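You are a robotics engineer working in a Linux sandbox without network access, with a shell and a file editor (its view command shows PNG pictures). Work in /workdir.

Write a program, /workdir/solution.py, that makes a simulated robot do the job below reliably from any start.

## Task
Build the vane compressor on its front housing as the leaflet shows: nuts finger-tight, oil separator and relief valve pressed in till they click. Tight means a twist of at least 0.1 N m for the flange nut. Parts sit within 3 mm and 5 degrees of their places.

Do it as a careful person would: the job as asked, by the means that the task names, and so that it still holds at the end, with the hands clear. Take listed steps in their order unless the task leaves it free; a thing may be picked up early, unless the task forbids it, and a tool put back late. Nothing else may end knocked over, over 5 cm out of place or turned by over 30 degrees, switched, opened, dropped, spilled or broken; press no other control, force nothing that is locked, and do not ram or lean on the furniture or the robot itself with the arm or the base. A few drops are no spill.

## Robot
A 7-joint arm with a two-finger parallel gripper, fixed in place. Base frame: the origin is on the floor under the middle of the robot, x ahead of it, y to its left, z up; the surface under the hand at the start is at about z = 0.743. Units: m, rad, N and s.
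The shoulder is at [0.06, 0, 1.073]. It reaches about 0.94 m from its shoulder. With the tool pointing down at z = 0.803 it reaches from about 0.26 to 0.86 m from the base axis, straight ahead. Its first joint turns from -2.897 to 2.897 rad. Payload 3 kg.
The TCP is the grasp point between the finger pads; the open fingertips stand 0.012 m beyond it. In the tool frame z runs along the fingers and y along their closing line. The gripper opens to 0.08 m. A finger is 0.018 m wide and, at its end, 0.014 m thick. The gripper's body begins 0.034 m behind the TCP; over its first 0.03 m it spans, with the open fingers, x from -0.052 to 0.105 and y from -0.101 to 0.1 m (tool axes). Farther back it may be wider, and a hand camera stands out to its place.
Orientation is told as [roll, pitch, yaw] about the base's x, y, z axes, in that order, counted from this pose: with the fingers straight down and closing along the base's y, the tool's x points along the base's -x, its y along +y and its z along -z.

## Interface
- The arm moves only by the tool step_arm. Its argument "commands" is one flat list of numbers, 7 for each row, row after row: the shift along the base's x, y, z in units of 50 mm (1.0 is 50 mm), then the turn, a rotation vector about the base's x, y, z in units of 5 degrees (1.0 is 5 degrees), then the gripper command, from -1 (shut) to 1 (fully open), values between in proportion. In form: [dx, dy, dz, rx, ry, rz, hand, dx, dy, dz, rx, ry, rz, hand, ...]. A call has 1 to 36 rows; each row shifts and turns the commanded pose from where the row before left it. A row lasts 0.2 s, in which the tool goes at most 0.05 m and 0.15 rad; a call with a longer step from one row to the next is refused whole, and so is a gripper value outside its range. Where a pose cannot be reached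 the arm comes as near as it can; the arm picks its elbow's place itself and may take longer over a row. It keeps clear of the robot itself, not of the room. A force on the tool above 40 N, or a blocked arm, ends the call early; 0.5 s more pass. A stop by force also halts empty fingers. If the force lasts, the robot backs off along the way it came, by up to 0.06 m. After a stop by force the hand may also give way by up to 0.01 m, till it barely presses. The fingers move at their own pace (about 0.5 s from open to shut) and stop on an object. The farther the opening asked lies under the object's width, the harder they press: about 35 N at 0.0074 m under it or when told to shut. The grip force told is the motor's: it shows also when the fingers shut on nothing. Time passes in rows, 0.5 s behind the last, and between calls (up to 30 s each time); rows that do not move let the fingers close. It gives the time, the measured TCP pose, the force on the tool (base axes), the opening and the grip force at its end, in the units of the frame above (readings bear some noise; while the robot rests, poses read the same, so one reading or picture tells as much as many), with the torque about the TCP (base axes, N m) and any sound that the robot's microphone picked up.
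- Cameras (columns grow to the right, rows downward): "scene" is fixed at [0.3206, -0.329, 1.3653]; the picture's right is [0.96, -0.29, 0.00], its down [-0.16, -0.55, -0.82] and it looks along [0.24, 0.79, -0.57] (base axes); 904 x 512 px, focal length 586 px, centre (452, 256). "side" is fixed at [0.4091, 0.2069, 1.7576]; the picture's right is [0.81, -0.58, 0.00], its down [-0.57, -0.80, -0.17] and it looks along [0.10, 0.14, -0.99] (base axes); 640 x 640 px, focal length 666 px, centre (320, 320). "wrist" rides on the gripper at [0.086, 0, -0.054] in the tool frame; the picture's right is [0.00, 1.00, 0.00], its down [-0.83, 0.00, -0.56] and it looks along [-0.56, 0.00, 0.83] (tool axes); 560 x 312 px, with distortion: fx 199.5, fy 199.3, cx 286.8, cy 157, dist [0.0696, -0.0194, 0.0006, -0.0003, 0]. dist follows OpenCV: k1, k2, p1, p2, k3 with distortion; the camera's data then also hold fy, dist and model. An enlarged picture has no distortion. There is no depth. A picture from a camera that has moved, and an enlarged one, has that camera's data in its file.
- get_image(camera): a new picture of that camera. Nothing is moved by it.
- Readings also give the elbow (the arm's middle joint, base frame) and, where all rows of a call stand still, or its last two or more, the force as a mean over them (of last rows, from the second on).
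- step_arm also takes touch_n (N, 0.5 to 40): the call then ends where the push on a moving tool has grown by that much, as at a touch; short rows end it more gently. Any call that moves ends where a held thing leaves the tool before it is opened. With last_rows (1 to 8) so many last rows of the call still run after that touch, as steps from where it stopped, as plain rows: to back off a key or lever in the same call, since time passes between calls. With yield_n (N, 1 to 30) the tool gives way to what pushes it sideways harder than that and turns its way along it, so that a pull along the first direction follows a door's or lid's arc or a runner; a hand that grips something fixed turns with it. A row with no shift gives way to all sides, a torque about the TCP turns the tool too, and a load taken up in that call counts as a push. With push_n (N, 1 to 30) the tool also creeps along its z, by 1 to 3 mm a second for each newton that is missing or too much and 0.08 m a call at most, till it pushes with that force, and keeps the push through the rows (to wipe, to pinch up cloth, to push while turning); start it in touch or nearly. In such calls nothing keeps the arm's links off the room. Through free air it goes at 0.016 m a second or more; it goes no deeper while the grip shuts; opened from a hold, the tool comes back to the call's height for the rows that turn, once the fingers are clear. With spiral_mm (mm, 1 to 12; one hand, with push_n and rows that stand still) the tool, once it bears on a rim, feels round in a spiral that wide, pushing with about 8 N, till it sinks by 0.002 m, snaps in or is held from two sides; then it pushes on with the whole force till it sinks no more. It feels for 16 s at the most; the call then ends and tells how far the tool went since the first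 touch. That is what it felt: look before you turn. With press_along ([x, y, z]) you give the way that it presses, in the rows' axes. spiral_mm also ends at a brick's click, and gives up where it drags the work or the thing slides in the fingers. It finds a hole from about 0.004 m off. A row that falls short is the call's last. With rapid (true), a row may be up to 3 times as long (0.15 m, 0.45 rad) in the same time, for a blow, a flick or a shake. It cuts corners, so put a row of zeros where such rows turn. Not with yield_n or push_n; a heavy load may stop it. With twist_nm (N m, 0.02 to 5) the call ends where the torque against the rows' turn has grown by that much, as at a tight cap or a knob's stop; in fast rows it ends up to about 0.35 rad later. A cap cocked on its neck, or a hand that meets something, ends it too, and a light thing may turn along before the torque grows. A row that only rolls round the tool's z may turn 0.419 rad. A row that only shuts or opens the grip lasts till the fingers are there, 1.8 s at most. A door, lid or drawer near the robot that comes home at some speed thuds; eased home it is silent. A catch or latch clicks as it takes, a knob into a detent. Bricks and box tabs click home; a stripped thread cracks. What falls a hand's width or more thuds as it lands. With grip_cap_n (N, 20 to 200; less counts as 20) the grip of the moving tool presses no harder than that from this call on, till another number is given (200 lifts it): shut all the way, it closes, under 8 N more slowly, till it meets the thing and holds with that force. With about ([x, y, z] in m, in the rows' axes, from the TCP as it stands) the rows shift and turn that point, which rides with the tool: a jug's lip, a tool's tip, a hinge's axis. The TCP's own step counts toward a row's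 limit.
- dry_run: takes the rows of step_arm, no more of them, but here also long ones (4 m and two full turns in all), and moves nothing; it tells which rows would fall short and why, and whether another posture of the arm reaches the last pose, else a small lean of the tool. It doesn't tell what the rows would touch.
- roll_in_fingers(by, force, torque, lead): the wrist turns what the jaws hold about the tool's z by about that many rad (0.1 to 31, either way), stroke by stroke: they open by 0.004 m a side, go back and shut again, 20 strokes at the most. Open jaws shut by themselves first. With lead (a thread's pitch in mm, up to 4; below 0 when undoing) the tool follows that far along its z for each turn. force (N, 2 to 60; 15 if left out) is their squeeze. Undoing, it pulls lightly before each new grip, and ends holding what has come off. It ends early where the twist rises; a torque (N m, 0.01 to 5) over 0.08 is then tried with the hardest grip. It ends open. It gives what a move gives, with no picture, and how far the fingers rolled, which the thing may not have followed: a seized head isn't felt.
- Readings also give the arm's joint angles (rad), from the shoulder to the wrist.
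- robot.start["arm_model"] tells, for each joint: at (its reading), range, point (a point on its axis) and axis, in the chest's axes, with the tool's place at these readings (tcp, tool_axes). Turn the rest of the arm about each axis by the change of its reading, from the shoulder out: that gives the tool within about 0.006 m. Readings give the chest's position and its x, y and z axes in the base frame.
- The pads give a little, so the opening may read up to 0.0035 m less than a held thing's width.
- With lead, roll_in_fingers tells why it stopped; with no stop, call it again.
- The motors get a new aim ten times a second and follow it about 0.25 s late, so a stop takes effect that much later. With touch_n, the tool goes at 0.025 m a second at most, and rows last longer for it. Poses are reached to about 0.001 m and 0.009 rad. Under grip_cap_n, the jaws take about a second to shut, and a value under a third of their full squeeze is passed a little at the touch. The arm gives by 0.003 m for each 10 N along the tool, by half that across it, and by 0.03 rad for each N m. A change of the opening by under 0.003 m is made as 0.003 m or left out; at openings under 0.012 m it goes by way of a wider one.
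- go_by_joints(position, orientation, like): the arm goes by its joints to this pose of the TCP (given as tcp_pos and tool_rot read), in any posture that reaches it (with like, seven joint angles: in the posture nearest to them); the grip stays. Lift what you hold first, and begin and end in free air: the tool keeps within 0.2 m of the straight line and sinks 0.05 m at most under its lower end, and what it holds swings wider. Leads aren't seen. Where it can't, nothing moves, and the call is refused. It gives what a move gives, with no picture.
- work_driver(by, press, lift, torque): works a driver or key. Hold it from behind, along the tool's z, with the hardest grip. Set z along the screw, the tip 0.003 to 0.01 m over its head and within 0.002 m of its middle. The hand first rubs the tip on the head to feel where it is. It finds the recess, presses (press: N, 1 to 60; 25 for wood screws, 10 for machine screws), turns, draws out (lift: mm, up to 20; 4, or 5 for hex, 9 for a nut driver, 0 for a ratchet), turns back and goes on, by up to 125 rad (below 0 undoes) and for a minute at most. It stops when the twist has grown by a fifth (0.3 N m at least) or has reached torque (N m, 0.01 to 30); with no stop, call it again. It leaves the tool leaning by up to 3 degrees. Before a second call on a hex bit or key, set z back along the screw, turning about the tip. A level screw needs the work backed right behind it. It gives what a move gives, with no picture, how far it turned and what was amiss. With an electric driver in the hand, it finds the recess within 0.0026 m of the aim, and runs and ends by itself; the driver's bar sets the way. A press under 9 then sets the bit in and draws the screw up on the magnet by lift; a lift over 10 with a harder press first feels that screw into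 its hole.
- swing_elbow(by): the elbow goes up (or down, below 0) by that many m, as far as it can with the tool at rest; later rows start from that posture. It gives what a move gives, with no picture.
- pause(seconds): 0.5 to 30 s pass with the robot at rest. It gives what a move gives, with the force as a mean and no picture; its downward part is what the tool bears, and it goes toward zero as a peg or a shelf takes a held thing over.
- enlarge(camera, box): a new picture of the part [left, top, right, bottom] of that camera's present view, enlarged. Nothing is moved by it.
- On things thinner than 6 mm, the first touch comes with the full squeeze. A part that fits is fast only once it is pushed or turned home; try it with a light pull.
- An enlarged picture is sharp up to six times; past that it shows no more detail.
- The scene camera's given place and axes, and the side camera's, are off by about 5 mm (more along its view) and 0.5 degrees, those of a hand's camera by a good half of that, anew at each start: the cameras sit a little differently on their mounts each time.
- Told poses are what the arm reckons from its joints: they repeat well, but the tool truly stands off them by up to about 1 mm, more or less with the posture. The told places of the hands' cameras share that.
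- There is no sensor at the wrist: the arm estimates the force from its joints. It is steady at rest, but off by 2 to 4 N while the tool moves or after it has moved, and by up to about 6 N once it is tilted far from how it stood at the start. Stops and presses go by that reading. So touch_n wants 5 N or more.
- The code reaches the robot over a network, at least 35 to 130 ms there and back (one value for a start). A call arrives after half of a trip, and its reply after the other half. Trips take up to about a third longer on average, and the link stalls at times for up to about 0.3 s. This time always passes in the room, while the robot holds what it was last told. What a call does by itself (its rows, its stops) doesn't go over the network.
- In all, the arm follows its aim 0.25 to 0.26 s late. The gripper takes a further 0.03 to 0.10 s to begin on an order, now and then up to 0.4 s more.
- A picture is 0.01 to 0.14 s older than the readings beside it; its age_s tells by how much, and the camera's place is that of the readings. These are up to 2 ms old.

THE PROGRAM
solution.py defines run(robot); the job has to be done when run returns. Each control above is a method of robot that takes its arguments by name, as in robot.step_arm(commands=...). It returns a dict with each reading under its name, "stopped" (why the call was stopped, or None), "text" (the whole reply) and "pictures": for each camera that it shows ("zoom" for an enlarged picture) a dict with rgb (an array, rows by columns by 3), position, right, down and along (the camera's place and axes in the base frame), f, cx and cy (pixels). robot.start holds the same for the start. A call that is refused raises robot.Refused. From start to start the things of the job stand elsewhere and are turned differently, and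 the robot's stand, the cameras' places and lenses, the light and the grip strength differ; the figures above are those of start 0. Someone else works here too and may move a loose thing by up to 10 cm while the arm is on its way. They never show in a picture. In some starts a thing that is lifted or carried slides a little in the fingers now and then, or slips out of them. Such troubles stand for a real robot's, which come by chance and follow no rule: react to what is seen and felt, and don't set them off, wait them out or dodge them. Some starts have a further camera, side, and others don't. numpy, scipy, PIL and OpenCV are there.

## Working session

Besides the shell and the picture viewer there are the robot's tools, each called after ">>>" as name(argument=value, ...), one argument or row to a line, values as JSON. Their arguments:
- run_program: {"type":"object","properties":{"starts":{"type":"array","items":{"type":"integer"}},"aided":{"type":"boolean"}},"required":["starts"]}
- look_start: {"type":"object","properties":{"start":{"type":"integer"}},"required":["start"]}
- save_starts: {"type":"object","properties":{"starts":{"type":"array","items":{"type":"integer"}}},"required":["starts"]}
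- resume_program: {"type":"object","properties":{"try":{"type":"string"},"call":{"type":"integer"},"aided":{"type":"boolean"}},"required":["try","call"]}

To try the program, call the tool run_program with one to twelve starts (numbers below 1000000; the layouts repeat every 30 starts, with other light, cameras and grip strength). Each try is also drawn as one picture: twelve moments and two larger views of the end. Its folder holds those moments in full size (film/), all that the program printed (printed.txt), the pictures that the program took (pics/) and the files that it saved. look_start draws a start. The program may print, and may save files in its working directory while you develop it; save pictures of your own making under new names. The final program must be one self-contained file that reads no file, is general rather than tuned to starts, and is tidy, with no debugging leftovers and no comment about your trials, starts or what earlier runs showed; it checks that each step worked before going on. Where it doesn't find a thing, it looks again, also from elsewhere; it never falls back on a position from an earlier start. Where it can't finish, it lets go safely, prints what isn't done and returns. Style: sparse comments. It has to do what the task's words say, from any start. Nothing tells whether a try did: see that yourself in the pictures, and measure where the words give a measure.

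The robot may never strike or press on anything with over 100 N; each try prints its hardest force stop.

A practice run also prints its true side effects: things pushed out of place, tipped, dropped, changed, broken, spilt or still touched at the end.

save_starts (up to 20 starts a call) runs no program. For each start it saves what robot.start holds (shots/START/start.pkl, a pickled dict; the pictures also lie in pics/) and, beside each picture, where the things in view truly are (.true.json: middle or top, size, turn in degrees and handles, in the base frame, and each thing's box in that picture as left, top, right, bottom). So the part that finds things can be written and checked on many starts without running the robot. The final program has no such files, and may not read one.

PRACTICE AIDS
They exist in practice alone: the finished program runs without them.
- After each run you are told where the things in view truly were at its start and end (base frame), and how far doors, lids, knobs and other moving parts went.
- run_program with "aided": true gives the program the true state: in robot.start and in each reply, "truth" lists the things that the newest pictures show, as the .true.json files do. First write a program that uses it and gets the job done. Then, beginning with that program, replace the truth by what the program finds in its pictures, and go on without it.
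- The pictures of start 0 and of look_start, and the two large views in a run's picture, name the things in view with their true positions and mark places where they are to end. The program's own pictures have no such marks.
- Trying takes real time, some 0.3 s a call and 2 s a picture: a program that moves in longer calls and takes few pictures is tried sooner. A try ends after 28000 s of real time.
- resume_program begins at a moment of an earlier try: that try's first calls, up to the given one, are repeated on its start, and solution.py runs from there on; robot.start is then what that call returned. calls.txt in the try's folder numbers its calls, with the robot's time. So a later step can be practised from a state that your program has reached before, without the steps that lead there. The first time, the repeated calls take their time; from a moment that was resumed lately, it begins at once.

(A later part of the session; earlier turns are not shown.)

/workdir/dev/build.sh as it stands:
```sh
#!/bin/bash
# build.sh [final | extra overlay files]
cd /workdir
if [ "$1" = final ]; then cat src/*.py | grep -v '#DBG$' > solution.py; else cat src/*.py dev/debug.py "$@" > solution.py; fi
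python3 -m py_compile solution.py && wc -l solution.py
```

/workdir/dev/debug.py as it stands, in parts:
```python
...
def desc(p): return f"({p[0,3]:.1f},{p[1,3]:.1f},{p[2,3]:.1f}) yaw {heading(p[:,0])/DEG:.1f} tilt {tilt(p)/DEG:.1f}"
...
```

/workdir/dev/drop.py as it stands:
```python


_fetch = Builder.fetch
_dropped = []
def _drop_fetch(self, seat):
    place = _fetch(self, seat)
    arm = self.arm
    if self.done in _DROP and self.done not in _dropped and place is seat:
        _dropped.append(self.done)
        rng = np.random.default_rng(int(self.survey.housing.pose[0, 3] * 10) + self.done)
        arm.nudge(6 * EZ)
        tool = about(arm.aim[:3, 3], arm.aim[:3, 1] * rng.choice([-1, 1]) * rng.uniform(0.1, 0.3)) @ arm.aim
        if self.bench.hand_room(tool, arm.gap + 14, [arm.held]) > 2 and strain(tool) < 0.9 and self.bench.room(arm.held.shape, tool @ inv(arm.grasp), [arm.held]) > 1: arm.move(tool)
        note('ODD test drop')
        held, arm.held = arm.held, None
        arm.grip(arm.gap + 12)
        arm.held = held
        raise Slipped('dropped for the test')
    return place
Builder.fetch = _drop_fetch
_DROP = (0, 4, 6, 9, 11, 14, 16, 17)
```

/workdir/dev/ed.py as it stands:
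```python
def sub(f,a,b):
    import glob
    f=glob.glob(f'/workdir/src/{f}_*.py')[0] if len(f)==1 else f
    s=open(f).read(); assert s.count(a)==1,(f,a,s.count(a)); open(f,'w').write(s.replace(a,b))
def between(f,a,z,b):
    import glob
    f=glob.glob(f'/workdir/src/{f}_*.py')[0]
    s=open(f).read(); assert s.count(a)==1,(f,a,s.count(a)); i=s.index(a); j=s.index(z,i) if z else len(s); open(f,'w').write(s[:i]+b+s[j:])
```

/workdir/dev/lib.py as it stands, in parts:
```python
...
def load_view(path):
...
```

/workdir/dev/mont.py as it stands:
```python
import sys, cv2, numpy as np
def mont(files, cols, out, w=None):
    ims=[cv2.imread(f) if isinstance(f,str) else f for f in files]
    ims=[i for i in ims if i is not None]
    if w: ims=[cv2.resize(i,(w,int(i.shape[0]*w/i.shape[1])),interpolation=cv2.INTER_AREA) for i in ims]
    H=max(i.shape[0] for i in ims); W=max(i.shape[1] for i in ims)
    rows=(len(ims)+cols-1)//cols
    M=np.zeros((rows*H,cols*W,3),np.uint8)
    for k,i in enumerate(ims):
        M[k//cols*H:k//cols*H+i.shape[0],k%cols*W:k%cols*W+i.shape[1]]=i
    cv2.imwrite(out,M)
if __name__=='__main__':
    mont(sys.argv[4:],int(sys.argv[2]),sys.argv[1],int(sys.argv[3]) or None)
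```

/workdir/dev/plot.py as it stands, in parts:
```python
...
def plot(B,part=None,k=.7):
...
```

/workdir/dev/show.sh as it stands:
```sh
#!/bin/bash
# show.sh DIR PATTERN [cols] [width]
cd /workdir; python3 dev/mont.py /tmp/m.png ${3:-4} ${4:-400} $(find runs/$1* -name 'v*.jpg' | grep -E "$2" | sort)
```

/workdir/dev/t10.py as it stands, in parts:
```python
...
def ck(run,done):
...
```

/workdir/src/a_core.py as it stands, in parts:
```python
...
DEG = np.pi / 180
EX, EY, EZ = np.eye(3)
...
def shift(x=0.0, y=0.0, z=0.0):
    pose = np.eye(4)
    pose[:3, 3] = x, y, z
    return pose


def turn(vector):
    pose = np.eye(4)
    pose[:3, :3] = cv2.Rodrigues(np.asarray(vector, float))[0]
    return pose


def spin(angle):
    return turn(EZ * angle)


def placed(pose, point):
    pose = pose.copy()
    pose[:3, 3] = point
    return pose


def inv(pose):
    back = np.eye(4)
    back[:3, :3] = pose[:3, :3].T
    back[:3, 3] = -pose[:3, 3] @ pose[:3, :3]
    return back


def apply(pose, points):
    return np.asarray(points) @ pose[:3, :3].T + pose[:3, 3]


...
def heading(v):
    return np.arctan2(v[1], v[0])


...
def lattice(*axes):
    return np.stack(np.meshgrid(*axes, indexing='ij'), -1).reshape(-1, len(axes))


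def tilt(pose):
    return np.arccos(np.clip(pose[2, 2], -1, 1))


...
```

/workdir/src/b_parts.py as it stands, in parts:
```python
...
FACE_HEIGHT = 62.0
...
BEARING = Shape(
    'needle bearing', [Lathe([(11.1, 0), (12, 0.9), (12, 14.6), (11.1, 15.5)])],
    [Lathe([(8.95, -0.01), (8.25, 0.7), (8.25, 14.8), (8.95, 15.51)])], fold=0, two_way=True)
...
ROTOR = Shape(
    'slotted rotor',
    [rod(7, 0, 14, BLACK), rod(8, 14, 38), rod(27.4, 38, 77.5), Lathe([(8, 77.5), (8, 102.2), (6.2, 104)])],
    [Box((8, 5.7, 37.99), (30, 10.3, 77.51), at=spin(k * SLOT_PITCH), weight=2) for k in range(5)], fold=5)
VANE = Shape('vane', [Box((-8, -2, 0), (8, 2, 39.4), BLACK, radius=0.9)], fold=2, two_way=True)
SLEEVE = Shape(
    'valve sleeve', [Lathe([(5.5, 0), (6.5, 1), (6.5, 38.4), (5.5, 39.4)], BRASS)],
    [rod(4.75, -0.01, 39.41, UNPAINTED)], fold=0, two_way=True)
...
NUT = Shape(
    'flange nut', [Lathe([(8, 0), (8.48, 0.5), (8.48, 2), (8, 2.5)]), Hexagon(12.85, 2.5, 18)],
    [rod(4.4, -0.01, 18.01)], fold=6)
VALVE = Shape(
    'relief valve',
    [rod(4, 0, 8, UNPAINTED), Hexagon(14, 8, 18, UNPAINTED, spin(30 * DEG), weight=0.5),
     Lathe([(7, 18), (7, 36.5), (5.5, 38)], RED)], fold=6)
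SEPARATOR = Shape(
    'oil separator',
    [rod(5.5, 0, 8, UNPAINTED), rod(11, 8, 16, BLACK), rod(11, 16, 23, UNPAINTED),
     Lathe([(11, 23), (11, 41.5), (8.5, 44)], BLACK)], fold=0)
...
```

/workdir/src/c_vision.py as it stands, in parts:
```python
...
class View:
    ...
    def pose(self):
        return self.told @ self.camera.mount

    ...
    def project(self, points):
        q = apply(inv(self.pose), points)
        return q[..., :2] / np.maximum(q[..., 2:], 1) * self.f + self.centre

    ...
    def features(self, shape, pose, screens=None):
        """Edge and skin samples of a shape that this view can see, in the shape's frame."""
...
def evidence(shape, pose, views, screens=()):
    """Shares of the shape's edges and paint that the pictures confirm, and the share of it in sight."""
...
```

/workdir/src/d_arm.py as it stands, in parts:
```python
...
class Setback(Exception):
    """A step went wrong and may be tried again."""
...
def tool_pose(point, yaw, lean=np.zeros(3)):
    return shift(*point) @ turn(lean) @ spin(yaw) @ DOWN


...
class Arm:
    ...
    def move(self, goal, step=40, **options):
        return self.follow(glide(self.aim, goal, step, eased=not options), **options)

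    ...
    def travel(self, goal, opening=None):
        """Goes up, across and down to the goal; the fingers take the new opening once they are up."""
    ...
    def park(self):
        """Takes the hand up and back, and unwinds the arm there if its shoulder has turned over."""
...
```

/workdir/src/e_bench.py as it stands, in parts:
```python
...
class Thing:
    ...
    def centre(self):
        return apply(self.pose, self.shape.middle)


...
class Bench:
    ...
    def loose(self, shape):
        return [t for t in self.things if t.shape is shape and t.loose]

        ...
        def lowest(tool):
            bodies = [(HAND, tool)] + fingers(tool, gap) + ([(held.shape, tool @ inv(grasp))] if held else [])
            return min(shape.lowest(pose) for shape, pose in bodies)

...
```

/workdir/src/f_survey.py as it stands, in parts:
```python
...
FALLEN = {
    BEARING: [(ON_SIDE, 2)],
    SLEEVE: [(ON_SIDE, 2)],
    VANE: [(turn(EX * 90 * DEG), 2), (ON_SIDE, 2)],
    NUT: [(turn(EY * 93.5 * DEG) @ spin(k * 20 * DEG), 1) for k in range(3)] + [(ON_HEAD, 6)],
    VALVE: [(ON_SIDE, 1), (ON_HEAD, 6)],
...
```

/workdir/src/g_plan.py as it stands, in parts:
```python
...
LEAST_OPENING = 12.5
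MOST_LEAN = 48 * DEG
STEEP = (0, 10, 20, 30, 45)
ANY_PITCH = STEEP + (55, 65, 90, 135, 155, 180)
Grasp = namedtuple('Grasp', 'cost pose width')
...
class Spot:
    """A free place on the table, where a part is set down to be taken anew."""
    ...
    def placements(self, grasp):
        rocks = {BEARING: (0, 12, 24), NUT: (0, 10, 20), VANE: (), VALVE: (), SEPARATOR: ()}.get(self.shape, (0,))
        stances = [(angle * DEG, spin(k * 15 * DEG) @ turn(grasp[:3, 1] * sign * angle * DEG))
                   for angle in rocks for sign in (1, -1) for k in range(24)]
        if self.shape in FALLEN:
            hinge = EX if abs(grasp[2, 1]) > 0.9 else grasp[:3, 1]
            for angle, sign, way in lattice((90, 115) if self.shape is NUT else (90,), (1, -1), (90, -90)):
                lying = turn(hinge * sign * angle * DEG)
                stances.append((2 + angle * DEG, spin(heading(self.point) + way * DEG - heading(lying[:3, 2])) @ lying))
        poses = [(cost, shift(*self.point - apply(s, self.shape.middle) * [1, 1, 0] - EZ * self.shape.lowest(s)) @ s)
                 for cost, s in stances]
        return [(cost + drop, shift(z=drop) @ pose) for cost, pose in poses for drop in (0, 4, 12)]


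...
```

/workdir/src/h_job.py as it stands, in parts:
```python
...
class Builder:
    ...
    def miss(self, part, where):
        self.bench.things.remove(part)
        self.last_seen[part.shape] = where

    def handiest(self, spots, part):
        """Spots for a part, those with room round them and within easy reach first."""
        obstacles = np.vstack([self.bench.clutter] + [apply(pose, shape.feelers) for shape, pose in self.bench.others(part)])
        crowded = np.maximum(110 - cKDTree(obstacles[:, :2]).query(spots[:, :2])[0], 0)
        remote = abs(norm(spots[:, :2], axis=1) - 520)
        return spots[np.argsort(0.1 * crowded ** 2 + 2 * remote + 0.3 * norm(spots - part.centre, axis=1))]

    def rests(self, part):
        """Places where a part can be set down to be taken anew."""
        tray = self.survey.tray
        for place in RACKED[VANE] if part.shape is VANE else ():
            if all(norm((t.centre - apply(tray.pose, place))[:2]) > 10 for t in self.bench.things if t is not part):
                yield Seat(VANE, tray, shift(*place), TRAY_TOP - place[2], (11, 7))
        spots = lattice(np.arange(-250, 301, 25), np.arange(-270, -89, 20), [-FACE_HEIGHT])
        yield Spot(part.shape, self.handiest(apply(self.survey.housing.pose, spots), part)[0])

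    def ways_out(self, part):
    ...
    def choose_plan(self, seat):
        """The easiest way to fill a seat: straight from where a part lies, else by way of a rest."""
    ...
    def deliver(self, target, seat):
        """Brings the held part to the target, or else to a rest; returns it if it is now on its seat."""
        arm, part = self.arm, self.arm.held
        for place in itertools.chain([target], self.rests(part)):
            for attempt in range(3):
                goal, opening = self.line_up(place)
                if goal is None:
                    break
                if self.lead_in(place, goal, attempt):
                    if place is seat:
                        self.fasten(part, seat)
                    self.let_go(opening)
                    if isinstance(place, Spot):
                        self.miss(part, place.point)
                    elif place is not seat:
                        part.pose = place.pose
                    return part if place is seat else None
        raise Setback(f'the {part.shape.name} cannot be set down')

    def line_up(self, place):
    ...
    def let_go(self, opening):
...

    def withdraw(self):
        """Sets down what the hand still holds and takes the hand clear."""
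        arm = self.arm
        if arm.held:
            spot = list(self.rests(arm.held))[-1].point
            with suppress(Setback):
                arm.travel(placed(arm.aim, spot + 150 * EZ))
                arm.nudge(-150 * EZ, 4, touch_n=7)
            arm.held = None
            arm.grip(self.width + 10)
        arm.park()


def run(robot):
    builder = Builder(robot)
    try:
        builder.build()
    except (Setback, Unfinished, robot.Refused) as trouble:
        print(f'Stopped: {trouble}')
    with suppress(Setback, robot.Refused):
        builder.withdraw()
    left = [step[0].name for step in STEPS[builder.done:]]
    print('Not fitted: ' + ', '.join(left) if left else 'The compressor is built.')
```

```bash
cd /workdir/dev && cat t10.py | head -40; cat plot.py; cat > t30.py <<'E'
from t10 import *
from plot import plot
B,seat=ck('029_start14',15); part=B.bench.loose(NUT)[0]
H=B.survey.housing.pose; print('housing',desc(H))
for x,y,yaw in ((-24.7,-137.9,-170.3),(60.5,-109.5,-117.5),(83.7,-172.1,-101.3)):
  for flip in (0,180):
    part.pose=H@shift(x,y,-53.4)@spin((yaw+flip)*DEG)@FALLEN[NUT][0][0]
    print(desc(inv(H)@part.pose),'base',part.centre.round(),'axis heading',round(heading(part.pose[:3,2])/DEG),'az',round(heading(part.centre)/DEG))
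    try:
        plan=B.planner.plan(part,list(B.rests(part))[-1]); end=plan.release@inv(plan.grasp.pose)
        print('   ',round(plan.cost,2),plan.grasp.width,'end tilt',round(tilt(end)/DEG),end[:3,3].round(),'axis',round(heading(end[:3,2])/DEG))
    except Exception as e: print('   none',e)
cv2.imwrite('/tmp/m.png',plot(B,part))
E
PYTHONPATH=.:$PYTHONPATH python3 t30.py
```

```text
from lib import *
SH={s.name:s for s in list(globals().values()) if isinstance(s,Shape)}
class FA:
    aim=tool_pose([400,0,1100],0); held=None
    def fails_at(s,t): return False
    def reaches(s,t): return True
def mk(n):
    th,cl,T=pickle.load(open(f'/tmp/bench{n}.pkl','rb'))
    B=Builder.__new__(Builder); b=B.bench=Bench(); b.table=T; b.clutter=cl
    for nm,p,l in th: b.add(SH[nm],p,l)
    B.arm=FA(); B.survey=Survey(B.arm,b); B.survey.housing=b.things[0]; B.survey.tray=b.things[2]; B.survey.leaflet=b.things[1]; B.planner=Planner(B.arm,b)
    return B
def ck(run,done):
    c=pickle.load(open(glob.glob(f'/workdir/runs/{run}*/ck{done:02d}.pkl')[0],'rb'))
    B=Builder.__new__(Builder); b=B.bench=Bench(); b.table=c['table']; b.clutter=np.array(c['clutter'],float).reshape(-1,3)
    for nm,p,l,sb in c['things']: b.things.append(Thing(SH[nm],np.array(p),l))
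    B.last_seen={}; B.arm=FA(); B.arm.aim=np.array(c['aim']); B.survey=Survey(B.arm,b); B.survey.housing=b.things[0]; B.survey.tray=b.things[2]; B.survey.leaflet=b.things[1]; B.planner=Planner(B.arm,b)
    fitted={t.shape:t for t in b.things if not t.loose}
    def seat(k):
        shape,host,local,mouth,depths,guide=STEPS[k]
        return Seat(shape,fitted[host],local,mouth,depths,fitted[guide])
    return B,seat
def pl(B,part,seat):
    t=time.time()
    try: plan=B.choose_plan(seat); part=plan.part
    except Setback: return part,f'{part.shape.name.split()[-1][:3]} FAIL {time.time()-t:.0f}s'
    c,tool,gap=B.planner.release_pose(part,plan.grasp.pose,plan.grasp.width,plan.seat)
    return part,f"{part.shape.name.split()[-1][:3]}{'' if plan.seat is seat else '*'+type(plan.seat).__name__} c{plan.cost:.1f} p{tilt(plan.grasp.pose@DOWN)/DEG:.0f} l{tilt(plan.tool@DOWN)/DEG:.0f}/{tilt(tool@DOWN)/DEG:.0f} d{plan.seat.depth(tool@inv(plan.grasp.pose)):.0f} {time.time()-t:.0f}s"
if __name__=='__main__':
  for n in map(int,sys.argv[1:]):
    B=mk(n); fitted={HOUSING:B.survey.housing}; out=[]
    for shape,host,local,mouth,depths,guide in STEPS:
        seat=Seat(shape,fitted[host],local,mouth,depths,fitted[guide])
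        if not B.bench.loose(shape): continue
        part,o=pl(B,B.bench.loose(shape)[0],seat); out.append(o)
        part.pose=seat.pose; part.loose=False; fitted[shape]=part
    print(n,' | '.join(out),flush=True)
from lib import *
def plot(B,part=None,k=.7):
    H=B.survey.housing.pose; im=np.full((int(600*k),int(1000*k),3),255,np.uint8)
    px=lambda P:[(int((x+450)*k),int((300-y)*k)) for x,y,_ in apply(inv(H),P)]
    for u in px(B.bench.clutter): cv2.circle(im,u,1,(200,200,200),-1)
    for t in B.bench.things:
        P=apply(t.pose,t.shape.feelers); P=P[P[:,2]<B.bench.table+130]
        for u in px(P): cv2.circle(im,u,0,(0,0,255) if t is part else (0,0,0),-1)
    a,b=px(np.array([H[:3,3],H[:3,3]-80*unit((H[:3,3]-SHOULDER)*[1,1,0])])); cv2.arrowedLine(im,a,b,(255,0,0),2)
    cv2.putText(im,f'r={norm(H[:2,3]):.0f}'+(f' part r={norm(part.centre[:2]):.0f}' if part else ''),(5,20),0,.6,(0,0,0),1)
    return im
housing (663.8,-84.7,807.1) yaw -91.3 tilt 0.0
(-24.7,-137.9,-53.4) yaw 9.7 tilt 93.5 base [525. -48. 753.] axis heading 98 az -5
    2.79 13.5 end tilt 20 [515.  41. 748.] axis 60
(-24.7,-137.9,-53.4) yaw -170.3 tilt 93.5 base [528. -66. 753.] axis heading -82 az -7
    5.55 18.0 end tilt 90 [ 495. -147.  754.] axis -108
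(60.5,-109.5,-53.4) yaw 62.5 tilt 93.5 base [ 545. -138.  753.] axis heading 151 az -14
    3.52 13.5 end tilt 20 [ 492. -153.  748.] axis -90
(60.5,-109.5,-53.4) yaw -117.5 tilt 93.5 base [ 561. -147.  753.] axis heading -29 az -15
    5.61 18.0 end tilt 90 [ 495. -147.  754.] axis -108
(83.7,-172.1,-53.4) yaw 78.7 tilt 93.5 base [ 481. -163.  753.] axis heading 167 az -19
    3.78 13.5 end tilt 20 [ 492. -153.  748.] axis -90
(83.7,-172.1,-53.4) yaw -101.3 tilt 93.5 base [ 499. -167.  753.] axis heading -13 az -18
    3.01 13.5 end tilt 20 [ 489. -183.  748.] axis 45
```

View /tmp/m.png

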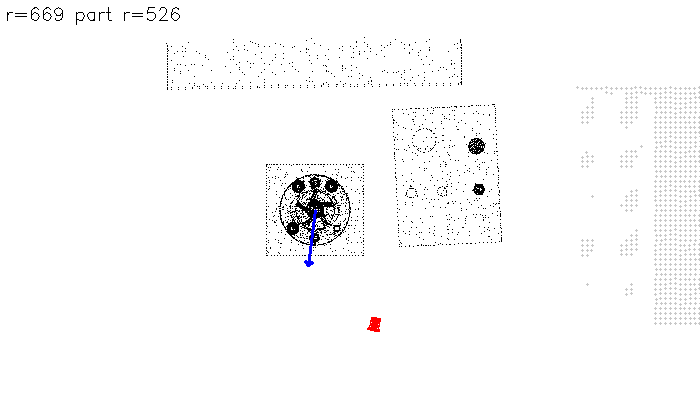

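```bash
cd /workdir/dev && cat > t30.py <<'E'
from t10 import *
for shape,k in ((NUT,15),(BEARING,11),(VALVE,16),(SEPARATOR,17),(SLEEVE,9),(VANE,7),(ROTOR,2)):
  if shape.name.split()[-1] not in sys.argv[2:]: continue
  B,seat=ck(sys.argv[1],k); part=B.bench.loose(shape)[0]
  spot=list(B.rests(part))[-1]; out=[]
  part.pose=placed(part.pose,spot.point); spot=list(B.rests(part))[-1]
  B.drag_out=lambda p: True
  for rel in range(-180,180,15):
    st=spin(heading(spot.point)+rel*DEG-heading(FALLEN[shape][0][0][:3,2]))@FALLEN[shape][0][0]
    part.pose=shift(*spot.point-EZ*shape.lowest(st)-apply(st,shape.middle)*[1,1,0])@st; part.setbacks=0
    try:
      s=seat(k); plan=B.choose_plan(s); end=plan.release@inv(plan.grasp.pose)
      out.append(f"{rel}:{'S' if plan.seat is s else ''}{plan.cost:.1f}/{tilt(end)/DEG:.0f}")
    except Setback: out.append(f'{rel}:X')
  print(shape.name,spot.point.round(),' '.join(out),flush=True)
E
(PYTHONPATH=.:$PYTHONPATH timeout 550 python3 t30.py 029_start14 nut bearing valve > /tmp/o1 2>&1 &  PYTHONPATH=.:$PYTHONPATH timeout 550 python3 t30.py 029_start14 separator sleeve vane rotor > /tmp/o2 2>&1; wait; cat /tmp/o1 /tmp/o2)
```

```text
flange nut [517.  69. 745.] -180:3.7/20 -165:3.6/20 -150:3.4/20 -135:3.3/20 -120:3.3/20 -105:3.3/20 -90:2.9/20 -75:2.9/20 -60:3.2/20 -45:3.0/20 -30:2.8/20 -15:3.1/20 0:2.8/20 15:2.8/20 30:2.8/20 45:2.8/20 60:2.8/20 75:2.8/20 90:2.8/20 105:2.8/20 120:2.8/20 135:2.9/20 150:3.3/20 165:3.6/20
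needle bearing [518.  94. 745.] -180:S2.4/0 -165:S2.4/0 -150:S2.4/0 -135:S2.5/0 -120:S2.5/0 -105:S2.5/0 -90:S2.4/0 -75:S2.5/0 -60:S2.5/0 -45:S2.4/0 -30:S2.5/0 -15:S2.4/0 0:S2.4/0 15:S2.4/0 30:S2.4/0 45:S2.5/0 60:S2.5/0 75:S2.5/0 90:S2.4/0 105:S2.5/0 120:S2.5/0 135:S2.4/0 150:S2.5/0 165:S2.4/0
Traceback (most recent call last):
  File "/workdir/dev/t30.py", line 4, in <module>
    B,seat=ck(sys.argv[1],k); part=B.bench.loose(shape)[0]
           ~~^^^^^^^^^^^^^^^
  File "/workdir/dev/t10.py", line 14, in ck
    c=pickle.load(open(glob.glob(f'/workdir/runs/{run}*/ck{done:02d}.pkl')[0],'rb'))
                       ~~~~~~~~~~~~~~~~~~~~~~~~~~~~~~~~~~~~~~~~~~~~~~~~~~~^^^
IndexError: list index out of range
Traceback (most recent call last):
  File "/workdir/dev/t30.py", line 4, in <module>
    B,seat=ck(sys.argv[1],k); part=B.bench.loose(shape)[0]
           ~~^^^^^^^^^^^^^^^
  File "/workdir/dev/t10.py", line 14, in ck
    c=pickle.load(open(glob.glob(f'/workdir/runs/{run}*/ck{done:02d}.pkl')[0],'rb'))
                       ~~~~~~~~~~~~~~~~~~~~~~~~~~~~~~~~~~~~~~~~~~~~~~~~~~~^^^
IndexError: list index out of range
```

```bash
cd /workdir/dev && grep -c "dry" ../runs/029_start14/printed.txt; ls ../runs/029_start14/*.pkl; cat > t31.py <<'E'
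from t10 import *
from plot import plot
B,seat=ck('029_start14',15); part=B.bench.loose(NUT)[0]
H=B.survey.housing.pose
for x,y,yaws in ((83.7,-172.1,(150,164,180)),(60.5,-109.5,range(0,360,45)),(-24.7,-137.9,range(0,360,45))):
  out=[]
  for yaw in yaws:
    part.pose=H@shift(x,y,-53.4)@spin(yaw*DEG)@FALLEN[NUT][0][0]
    spot=list(B.rests(part))[-1]
    plan=B.planner.plan(part,spot)
    if not plan: out.append(f'{yaw}:X'); continue
    end=plan.release@inv(plan.grasp.pose)
    out.append(f"{yaw}:{plan.cost:.2f}/w{plan.grasp.width:.0f}/e{tilt(end)/DEG:.0f}@{apply(inv(H),spot.point)[:2].round()}")
  print(x,y,' '.join(out))
E
PYTHONPATH=.:$PYTHONPATH python3 t31.py; ./show.sh 029_start14 'v11[0-3]' 2 450
```

```text
0
../runs/029_start14/ck00.pkl
../runs/029_start14/ck01.pkl
../runs/029_start14/ck02.pkl
../runs/029_start14/ck03.pkl
../runs/029_start14/ck04.pkl
../runs/029_start14/ck05.pkl
../runs/029_start14/ck06.pkl
../runs/029_start14/ck07.pkl
../runs/029_start14/ck08.pkl
../runs/029_start14/ck09.pkl
../runs/029_start14/ck10.pkl
../runs/029_start14/ck11.pkl
../runs/029_start14/ck12.pkl
../runs/029_start14/ck13.pkl
../runs/029_start14/ck14.pkl
../runs/029_start14/ck15.pkl
../runs/029_start14/v001_recheck.pkl
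../runs/029_start14/v002_search.pkl
../runs/029_start14/v003_confirm.pkl
../runs/029_start14/v004_confirm.pkl
../runs/029_start14/v005_recheck.pkl
../runs/029_start14/v006_hover.pkl
../runs/029_start14/v007_gauge.pkl
../runs/029_start14/v008_gauge.pkl
../runs/029_start14/v009_recheck.pkl
../runs/029_start14/v010_hover.pkl
../runs/029_start14/v011_gauge.pkl
../runs/029_start14/v012_recheck.pkl
../runs/029_start14/v013_hover.pkl
../runs/029_start14/v014_gauge.pkl
../runs/029_start14/v015_recheck.pkl
../runs/029_start14/v016_hover.pkl
../runs/029_start14/v017_gauge.pkl
../runs/029_start14/v018_recheck.pkl
../runs/029_start14/v019_search.pkl
../runs/029_start14/v020_confirm.pkl
../runs/029_start14/v021_confirm.pkl
../runs/029_start14/v022_recheck.pkl
../runs/029_start14/v023_hover.pkl
../runs/029_start14/v024_gauge.pkl
../runs/029_start14/v025_recheck.pkl
../runs/029_start14/v026_hover.pkl
../runs/029_start14/v027_gauge.pkl
../runs/029_start14/v028_recheck.pkl
../runs/029_start14/v029_search.pkl
../runs/029_start14/v030_confirm.pkl
../runs/029_start14/v031_confirm.pkl
../runs/029_start14/v032_recheck.pkl
../runs/029_start14/v033_hover.pkl
../runs/029_start14/v034_search.pkl
../runs/029_start14/v035_confirm.pkl
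../runs/029_start14/v036_confirm.pkl
../runs/029_start14/v037_recheck.pkl
../runs/029_start14/v038_hover.pkl
../runs/029_start14/v039_recheck.pkl
../runs/029_start14/v040_hover.pkl
../runs/029_start14/v041_gauge.pkl
../runs/029_start14/v042_recheck.pkl
../runs/029_start14/v043_hover.pkl
../runs/029_start14/v044_search.pkl
../runs/029_start14/v045_confirm.pkl
../runs/029_start14/v046_search.pkl
../runs/029_start14/v047_confirm.pkl
../runs/029_start14/v048_confirm.pkl
../runs/029_start14/v049_search.pkl
../runs/029_start14/v050_confirm.pkl
../runs/029_start14/v051_confirm.pkl
../runs/029_start14/v052_recheck.pkl
../runs/029_start14/v053_hover.pkl
../runs/029_start14/v054_recheck.pkl
../runs/029_start14/v055_hover.pkl
../runs/029_start14/v056_gauge.pkl
../runs/029_start14/v057_recheck.pkl
../runs/029_start14/v058_hover.pkl
../runs/029_start14/v059_gauge.pkl
../runs/029_start14/v060_recheck.pkl
../runs/029_start14/v061_search.pkl
../runs/029_start14/v062_confirm.pkl
../runs/029_start14/v063_confirm.pkl
../runs/029_start14/v064_recheck.pkl
../runs/029_start14/v065_hover.pkl
../runs/029_start14/v066_gauge.pkl
../runs/029_start14/v067_recheck.pkl
../runs/029_start14/v068_hover.pkl
../runs/029_start14/v069_gauge.pkl
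../runs/029_start14/v070_recheck.pkl
../runs/029_start14/v071_search.pkl
../runs/029_start14/v072_confirm.pkl
../runs/029_start14/v073_confirm.pkl
../runs/029_start14/v074_recheck.pkl
../runs/029_start14/v075_hover.pkl
../runs/029_start14/v076_gauge.pkl
../runs/029_start14/v077_gauge.pkl
../runs/029_start14/v078_recheck.pkl
../runs/029_start14/v079_hover.pkl
../runs/029_start14/v080_gauge.pkl
../runs/029_start14/v081_recheck.pkl
../runs/029_start14/v082_hover.pkl
../runs/029_start14/v083_gauge.pkl
../runs/029_start14/v084_recheck.pkl
../runs/029_start14/v085_search.pkl
../runs/029_start14/v086_confirm.pkl
../runs/029_start14/v087_confirm.pkl
../runs/029_start14/v088_recheck.pkl
../runs/029_start14/v089_hover.pkl
../runs/029_start14/v090_hover.pkl
../runs/029_start14/v091_search.pkl
../runs/029_start14/v092_confirm.pkl
../runs/029_start14/v093_confirm.pkl
../runs/029_start14/v094_recheck.pkl
../runs/029_start14/v095_hover.pkl
../runs/029_start14/v096_gauge.pkl
../runs/029_start14/v097_search.pkl
../runs/029_start14/v098_confirm.pkl
../runs/029_start14/v099_confirm.pkl
../runs/029_start14/v100_search.pkl
../runs/029_start14/v101_confirm.pkl
../runs/029_start14/v102_confirm.pkl
../runs/029_start14/v103_recheck.pkl
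../runs/029_start14/v104_search.pkl
../runs/029_start14/v105_confirm.pkl
../runs/029_start14/v106_confirm.pkl
../runs/029_start14/v107_recheck.pkl
../runs/029_start14/v108_hover.pkl
../runs/029_start14/v109_search.pkl
../runs/029_start14/v110_confirm.pkl
../runs/029_start14/v111_confirm.pkl
../runs/029_start14/v112_recheck.pkl
../runs/029_start14/v113_hover.pkl
83.7 -172.1 150:5.64/w18/e90@[  75. -170.] 164:5.66/w18/e90@[  75. -170.] 180:2.79/w14/e20@[  75. -170.]
60.5 -109.5 0:2.89/w14/e20@[  75. -170.] 45:5.53/w18/e90@[  75. -170.] 90:6.60/w18/e90@[  75. -170.] 135:X 180:X 225:3.15/w14/e20@[  75. -170.] 270:3.48/w14/e20@[  75. -170.] 315:3.32/w14/e20@[  75. -170.]
-24.7 -137.9 0:5.57/w18/e90@[  75. -170.] 45:5.53/w18/e90@[  75. -170.] 90:5.83/w14/e90@[-125. -150.] 135:5.81/w18/e90@[-125. -150.] 180:2.82/w14/e20@[-125. -150.] 225:2.99/w14/e20@[-125. -150.] 270:3.71/w14/e20@[-125. -150.] 315:3.32/w14/e20@[  75. -170.]
```

View /tmp/m.png

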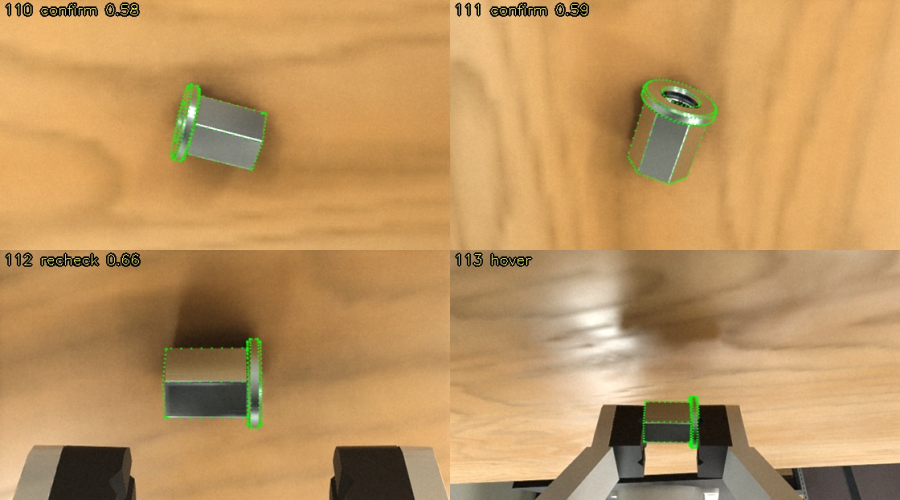

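```bash
cd /workdir/dev && cat ed.py lib.py | head -70; sed -n 1,60p debug.py; PYTHONPATH=. python3 - <<'E'
from ed import *
sub('h',"""        spots = lattice(np.arange(-250, 301, 25), np.arange(-270, -89, 20), [-FACE_HEIGHT])
        yield Spot(part.shape, self.handiest(apply(self.survey.housing.pose, spots), part)[0])
""","""        yield Spot(part.shape, self.free_spot(part))
""")
sub('h',"""    def rests(self, part):
""","""    def free_spot(self, part):
        spots = lattice(np.arange(-250, 301, 25), np.arange(-270, -89, 20), [-FACE_HEIGHT])
        return self.handiest(apply(self.survey.housing.pose, spots), part)[0]

    def rests(self, part):
""")
sub('h',"np.maximum(110 - cKDTree","np.maximum(135 - cKDTree")
sub('g',"(1, -1), (90, -90)):","(1, -1), (105, -105)):")
sub('h',"""        raise Setback(f'the {part.shape.name} cannot be set down')
""","""        self.set_down()
        return None

    def set_down(self):
        \"\"\"Lowers the held part onto a free spot, however it sits in the fingers, and lets go.\"\"\"
        arm, part = self.arm, self.arm.held
        spot = self.free_spot(part)
        with suppress(Setback):
            arm.travel(tool_pose(spot + 130 * EZ, heading(spot)))
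        with suppress(Setback):
            arm.move(placed(arm.aim, [*arm.aim[:2, 3], spot[2]]), 4, touch_n=7)
        self.let_go(self.width + 10)
        self.miss(part, part.centre)
""")
between('h','''    def withdraw(self):''','''def run(robot):''','''    def withdraw(self):
        if self.arm.held:
            self.set_down()
        self.arm.park()


''')
E
grep -n "def withdraw" -A10 ../src/h_job.py; ./build.sh drop.py 2>/dev/null || ./build.sh dev/drop.py
(PYTHONPATH=.:$PYTHONPATH timeout 550 python3 t30.py 029_start7 nut bearing valve > /tmp/o1 2>&1 &  PYTHONPATH=.:$PYTHONPATH timeout 550 python3 t30.py 029_start7 separator sleeve vane rotor > /tmp/o2 2>&1; wait; cat /tmp/o1 /tmp/o2)
```

```text
def sub(f,a,b):
    import glob
    f=glob.glob(f'/workdir/src/{f}_*.py')[0] if len(f)==1 else f
    s=open(f).read(); assert s.count(a)==1,(f,a,s.count(a)); open(f,'w').write(s.replace(a,b))
def between(f,a,z,b):
    import glob
    f=glob.glob(f'/workdir/src/{f}_*.py')[0]
    s=open(f).read(); assert s.count(a)==1,(f,a,s.count(a)); i=s.index(a); j=s.index(z,i) if z else len(s); open(f,'w').write(s[:i]+b+s[j:])
import os
os.environ['OMP_NUM_THREADS']=os.environ['OPENBLAS_NUM_THREADS']='1'
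import glob, json, sys, time, pickle
sys.path.insert(0,'/workdir/dev')
for _f in sorted(glob.glob('/workdir/src/*.py')): exec(compile(open(_f).read(),_f,'exec'))
from mont import mont
np.set_printoptions(suppress=True,linewidth=200,precision=2)
def load(fn,cam=None):
    d=json.load(open(fn[:-4]+'.json')); d['rgb']=cv2.imread(fn)[...,::-1].copy(); v=View(d,cam or Camera(d)); v.fn=fn; return v
def draw(v,items,k=1,screens=(),text=''):
    im=cv2.resize(np.clip(v.rgb[...,::-1],0,255).astype(np.uint8),None,fx=k,fy=k,interpolation=cv2.INTER_CUBIC)
    for i,(shape,pose) in enumerate(items):
        e,s=v.features(shape,pose,screens)
        for u in v.trace(e,pose)[1]: cv2.circle(im,tuple(int(x) for x in np.clip(((u+.5)*k-.5)*16,-1e6,1e6)),9,[(0,255,0),(255,0,255),(255,255,0),(0,0,255)][i%4],-1,cv2.LINE_AA,4)
    if text: cv2.putText(im,text,(4,16),0,.5,(0,0,0),3); cv2.putText(im,text,(4,16),0,.5,(0,255,255),1)
    return im
def desc(p): return f"({p[0,3]:.1f},{p[1,3]:.1f},{p[2,3]:.1f}) yaw {heading(p[:,0])/DEG:.1f} tilt {np.arccos(np.clip(p[2,2],-1,1))/DEG:.1f}"
M0=shift(1.1,-1.41,3.76)@turn(-np.array([.12,.08,.49])*.01)
def truth(n):
    out={}
    for f in glob.glob(f'/workdir/shots/{n}/pics/*.true.json'):
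        for t in json.load(open(f))['things']: out[(t['name'],tuple(t['centre']))]=t
    return list(out.values())
CAM=np.array([[0,-0.8266,-0.5628,84.77],[1,0,0,-.3],[0,-0.5628,0.8266,-55.2],[0,0,0,1]])
def wload(fn,mount,gap=80):
    v=load(fn,mount); v.tool=v.told@inv(CAM); v.screens=fingers(v.tool,gap); return v
def survey_views(n):
    d=sorted(glob.glob(f'/workdir/runs/01[34]_start{n}'))[-1]; mount=load(sorted(glob.glob(d+'/pics/*zoom.png'))[12]).camera
    vs=[wload(f,mount) for f in sorted(glob.glob(d+'/pics/*zoom.png'))]
    k=8 if '013' in d else 7
    return load(d+'/pics/000_scene.png'),mount,vs[:k],[v for v in vs[k:] if v.f>260],[v for v in vs[k:] if v.f<=260]
def tune(make,p,steps,cases,slack,rounds=2,mounts=False,screens=lambda c:(),spread=1):
    base=make(**p)
    def mk(q):
        s=make(**q); s.__dict__['skin']=base.skin; return s
    def sc(s):
        tot=np.zeros(2)
        for c in cases:
            for v in c[1]:
                e,_=v.features(s,c[0],screens(c))
                if len(e)<3: continue
                _,px,nr=v.trace(e,c[0]); tot+=v.probe(px,nr,max(.8,.15/v.pixel_size(c[0][:3,3])))[1].sum(),len(e)
        return tot[0]/tot[1]
    for r in range(rounds):
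        s=mk(p)
        for c in cases: c[0]=refine(s,c[0],c[1],slack,spread=spread,camera=c[1][0].camera if mounts else None,screens=screens(c))
        for k,st in steps.items():
            xs=p[k]+st*np.arange(-4,5)/(1+r); ys=np.array([sc(mk({**p,k:x})) for x in xs]); p[k]=float(xs[np.convolve(np.pad(ys,1,'edge'),[.5,1,.5],'valid').argmax()])
            if r==0: print('  ',k,round(p[k],2),(ys-ys.min())*100)
        print({k:round(v,2) for k,v in p.items()},round(sc(mk(p)),3),flush=True)
    return p
def note(*a): print(*a,flush=True)

def load_view(path):
    import pickle, cv2
    d = pickle.load(open(path, 'rb'))
    shapes = {s.name: s for s in globals().values() if isinstance(s, Shape)}
    cam = Camera.__new__(Camera); cam.mount, cam.gain = d['mount'], d['gain']
    t = d['told']
    pic = dict(rgb=cv2.imdecode(d['raw'], 1), position=t[:3, 3] / 1000, right=t[:3, 0], down=t[:3, 1], along=t[:3, 2], f=d['f'], cx=d['centre'][0] + .5, cy=d['centre'][1] + .5)
    un = lambda l: [(shapes[n], p) for n, p in l]
    return View(pic, cam, un(d['own'])), un(d['items']), un(d['screens'])


import time as _time, pickle as _pickle, traceback as _tb, os as _os
np.set_printoptions(suppress=True, linewidth=220, precision=2)
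_t0 = _time.time(); _shown = [0]; _robot = [None]
def note(*a): print(f'[{_time.time() - _t0:.0f}s #{getattr(_robot[0], "_n", 0)}]', *a, flush=True)
def desc(p): return f"({p[0,3]:.1f},{p[1,3]:.1f},{p[2,3]:.1f}) yaw {heading(p[:,0])/DEG:.1f} tilt {tilt(p)/DEG:.1f}"
def show(v, items, screens=(), text=''):
    im = np.clip(v.rgb[..., ::-1], 0, 255).astype(np.uint8).copy()
    raw = cv2.imencode('.png', np.clip(v.rgb / v.camera.gain + .5, 0, 255).astype(np.uint8))[1]
    for i, (shape, pose) in enumerate(items):
        e, s = v.features(shape, pose, list(screens) + (items[:i] if text == 'hover' else []))
        for u in v.trace(e, pose)[1]: cv2.circle(im, tuple(int(x) for x in np.clip(u * 16, -1e6, 1e6)), 7, [(0,255,0),(255,0,255),(255,255,0),(0,0,255)][i % 4], -1, cv2.LINE_AA, 4)
    _shown[0] += 1
    label = f'{_shown[0]} {text}'
    cv2.putText(im, label, (4, 18), 0, .6, (0,0,0), 3); cv2.putText(im, label, (4, 18), 0, .6, (0,255,255), 1)
    name = f'v{_shown[0]:03d}_{text.split()[0]}'
    cv2.imwrite(name + '.jpg', im)
    sc = lambda l: [(s.name, p) for s, p in l]
    _pickle.dump(dict(raw=raw, told=v.told, f=v.f, centre=v.centre, mount=v.camera.mount, gain=v.camera.gain, own=sc(v.screens), items=sc(items), screens=sc(screens)), open(name + '.pkl', 'wb'))
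    print('        <', name)
def checkpoint(b):
    a = b.arm
    _pickle.dump(dict(things=[(t.shape.name, t.pose.tolist(), t.loose, t.setbacks) for t in b.bench.things], table=float(b.bench.table), clutter=b.bench.clutter.round().astype(int).tolist(),
                      mount=a.camera.mount.tolist(), gain=a.camera.gain.tolist(), aim=a.aim.tolist(), opening=float(a.opening), done=b.done), open(f'ck{b.done:02d}.pkl', 'wb'))
    note('checkpoint', b.done, a.reading['joint angles'])
def after_step(b):
    checkpoint(b)
    if 'truth' not in b.arm.robot.start: return
    H = b.survey.housing.pose
    for t in b.arm.robot.get_image(camera='wrist')['truth']:
        q = apply(inv(H), np.array(t['centre']) * 1e3)
        if np.hypot(*q[:2]) < 60 and t['name'] == STEPS[b.done - 1][0].name: note('  TRUTH', t['name'], q.round(1), round(t['yaw'] - heading(H[:3, 0]) / DEG, 1), t['tilt'], np.array(t['foot_top_z']) * 1e3 - H[2, 3])
_run = run
def run(robot):
    _robot[0] = robot
    try: _run(robot)
    except Exception: print(_tb.format_exc())
    import resource; note('END'); note('ODD peak MB', resource.getrusage(0).ru_maxrss // 1024, 'cpu', round(_time.process_time()))
    print('\n' * 2500)
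470:    def withdraw(self):
471-        if self.arm.held:
472-            self.set_down()
473-        self.arm.park()
474-
475-
476-def run(robot):
477-    builder = Builder(robot)
478-    try:
479-        builder.build()
480-    except (Setback, Unfinished, robot.Refused) as trouble:
2144 solution.py
flange nut [388. 350. 746.] -180:3.6/20 -165:3.6/20 -150:3.4/20 -135:3.3/20 -120:3.4/20 -105:3.4/20 -90:3.0/20 -75:2.9/20 -60:2.9/20 -45:2.8/20 -30:2.8/20 -15:2.8/20 0:2.8/20 15:2.8/20 30:2.8/20 45:3.3/20 60:2.8/20 75:2.9/20 90:2.9/20 105:2.9/20 120:2.9/20 135:2.9/20 150:3.2/20 165:3.5/20
needle bearing [197. 483. 746.] -180:S2.3/0 -165:S2.3/0 -150:S2.3/0 -135:S2.3/0 -120:S2.3/0 -105:S2.3/0 -90:S2.3/0 -75:S2.3/0 -60:S2.3/0 -45:S2.4/0 -30:S2.4/0 -15:S2.4/0 0:S2.3/0 15:S2.3/0 30:S2.3/0 45:S2.3/0 60:S2.3/0 75:S2.3/0 90:S2.3/0 105:S2.3/0 120:S2.3/0 135:S2.4/0 150:S2.4/0 165:S2.4/0
relief valve [502. 152. 746.] -180:5.5/90 -165:5.5/90 -150:5.5/90 -135:5.4/90 -120:5.4/90 -105:5.4/90 -90:S3.0/0 -75:S2.9/0 -60:S2.9/0 -45:S2.9/0 -30:S3.2/0 -15:S3.3/0 0:S2.8/0 15:S2.8/0 30:S2.8/0 45:S2.8/0 60:S2.9/0 75:S2.9/0 90:S2.9/0 105:S2.9/0 120:S2.9/0 135:S3.0/0 150:S3.7/0 165:5.5/90
oil separator [502. 152. 746.] -180:4.9/90 -165:4.8/90 -150:4.8/90 -135:4.8/90 -120:4.8/90 -105:4.8/90 -90:S2.1/0 -75:S2.0/0 -60:S2.0/0 -45:S2.0/0 -30:S2.1/0 -15:S2.4/0 0:S2.0/0 15:S1.9/0 30:S1.9/0 45:S2.0/0 60:S2.0/0 75:S2.0/0 90:S2.0/0 105:S2.0/0 120:S2.0/0 135:S2.1/0 150:S2.8/0 165:5.3/90
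valve sleeve [486. 171. 746.] -180:S2.5/0 -165:S2.5/0 -150:S2.5/0 -135:S2.4/0 -120:S2.4/0 -105:S2.4/0 -90:S2.4/0 -75:S2.4/0 -60:S2.4/0 -45:S2.5/0 -30:S2.5/0 -15:S2.5/0 0:S2.5/0 15:S2.5/0 30:S2.5/0 45:S2.4/0 60:S2.4/0 75:S2.4/0 90:S2.4/0 105:S2.4/0 120:S2.4/0 135:S2.5/0 150:S2.5/0 165:S2.5/0
vane [503. 120. 746.] -180:4.3/0 -165:4.1/0 -150:4.1/0 -135:4.1/0 -120:4.1/0 -105:4.2/0 -90:4.2/0 -75:4.1/0 -60:4.1/0 -45:4.1/0 -30:4.1/0 -15:4.4/0 0:4.3/0 15:4.1/0 30:4.1/0 45:4.1/0 60:4.1/0 75:4.2/0 90:4.2/0 105:4.1/0 120:4.1/0 135:4.1/0 150:4.1/0 165:4.4/0
slotted rotor [503. 120. 746.] -180:5.5/90 -165:5.5/90 -150:5.4/90 -135:5.4/90 -120:5.4/90 -105:S2.3/0 -90:S1.8/0 -75:S1.8/0 -60:S1.8/0 -45:S1.8/0 -30:S1.8/0 -15:S2.3/0 0:S2.0/0 15:S2.0/0 30:S1.7/0 45:S1.7/0 60:S1.7/0 75:S1.7/0 90:S1.8/0 105:S1.9/0 120:S1.9/0 135:S1.8/0 150:S2.7/0 165:5.5/90
```

```bash
cd /workdir/dev && PYTHONPATH=. python3 - <<'E'
from ed import *
sub('g',"""            for angle, sign, way in lattice((90, 115) if self.shape is NUT else (90,), (1, -1), (105, -105)):
                lying = turn(hinge * sign * angle * DEG)
                stances.append((2 + angle * DEG, spin(heading(self.point) + way * DEG - heading(lying[:3, 2])) @ lying))
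""","""            for angle, sign in lattice((90, 115) if self.shape is NUT else (90,), (1, -1)):
                lying = turn(hinge * sign * angle * DEG)
                stances.append((2 + angle * DEG, spin(heading(self.point) + HANDY_LIE - heading(lying[:3, 2])) @ lying))
""")
sub('g',"MOST_LEAN = 48 * DEG\n","MOST_LEAN = 48 * DEG\nHANDY_LIE = 100 * DEG\n")
E
cat > t32.py <<'E'
from lib import *
import collections
R=collections.defaultdict(list)
for f in sorted(glob.glob('/workdir/runs/02[79]_*/v*hover.pkl')):
    v,items,screens=load_view(f); s,p=items[0]
    e,pa,_=evidence(s,p,[v],screens)
    R[s.name].append((round(pa,2),round(e,2),f[18:-10]))
    if s is VALVE and pa<.3:
        sk=v.features(s,p,screens)[1]; u,w=np.round(v.project(apply(p,sk[:,:3]))).astype(int).T; print(f,np.median(v.rgb[w,u],0))
for k,l in R.items(): print(k,len(l),[(float(a),float(b),c) for a,b,c in sorted(l)[:4]],'edges',np.percentile([x[1] for x in l],[0,10,50]))
E
PYTHONPATH=.:$PYTHONPATH python3 t32.py
```

```text
/workdir/runs/029_start10/v124_hover.pkl [33.97 16.54 14.43]
/workdir/runs/029_start10/v125_hover.pkl [35.07 20.68 17.32]
/workdir/runs/029_start10/v126_hover.pkl [31.23 16.54 15.39]
/workdir/runs/029_start10/v132_hover.pkl [28.49 13.96 12.51]
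/workdir/runs/029_start10/v133_hover.pkl [28.49 14.47 12.03]
/workdir/runs/029_start10/v134_hover.pkl [27.95 15.51 13.47]
needle bearing 36 [(0.5, 0.65, 'start9/v005'), (0.61, 0.66, 'start10/v046'), (0.62, 0.63, 'start10/v031'), (0.63, 0.59, 'start10/v016')] edges [0.59 0.61 0.64]
oval cylinder 7 [(0.99, 0.72, 'start9/v027'), (0.99, 0.75, 'start8/v006'), (0.99, 0.76, 'start13/v011'), (0.99, 0.78, 'start10/v010')] edges [0.72 0.74 0.78]
slotted rotor 10 [(0.43, 0.63, 'start8/v027'), (0.51, 0.52, 'start13/v025'), (0.51, 0.57, 'start14/v018'), (0.54, 0.53, 'start14/v019')] edges [0.51 0.52 0.61]
vane 69 [(0.69, 0.32, 'start13/v028'), (0.71, 0.51, 'start14/v022'), (0.82, 0.52, 'start14/v059'), (0.83, 0.28, 'start10/v016')] edges [0.25 0.36 0.51]
valve sleeve 11 [(0.77, 0.66, 'start7/v072'), (0.8, 0.55, 'start10/v064'), (0.81, 0.51, 'start10/v071'), (0.81, 0.58, 'start14/v065')] edges [0.51 0.53 0.62]
end plate 6 [(0.93, 0.7, 'start14/v068'), (0.93, 0.75, 'start9/v097'), (0.94, 0.68, 'start10/v074'), (0.94, 0.69, 'start8/v070')] edges [0.63 0.66 0.69]
flange nut 33 [(0.42, 0.49, 'start9/v134'), (0.45, 0.47, 'start9/v136'), (0.46, 0.43, 'start8/v096'), (0.46, 0.47, 'start9/v135')] edges [0.43 0.47 0.6 ]
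relief valve 17 [(0.0, 0.09, 'start10/v126'), (0.02, 0.18, 'start10/v125'), (0.02, 0.23, 'start10/v134'), (0.02, 0.25, 'start10/v133')] edges [0.09 0.16 0.56]
oil separator 6 [(0.67, 0.43, 'start10/v150'), (0.81, 0.54, 'start9/v169'), (0.95, 0.54, 'start8/v130'), (0.99, 0.54, 'start9/v174')] edges [0.43 0.48 0.54]
```

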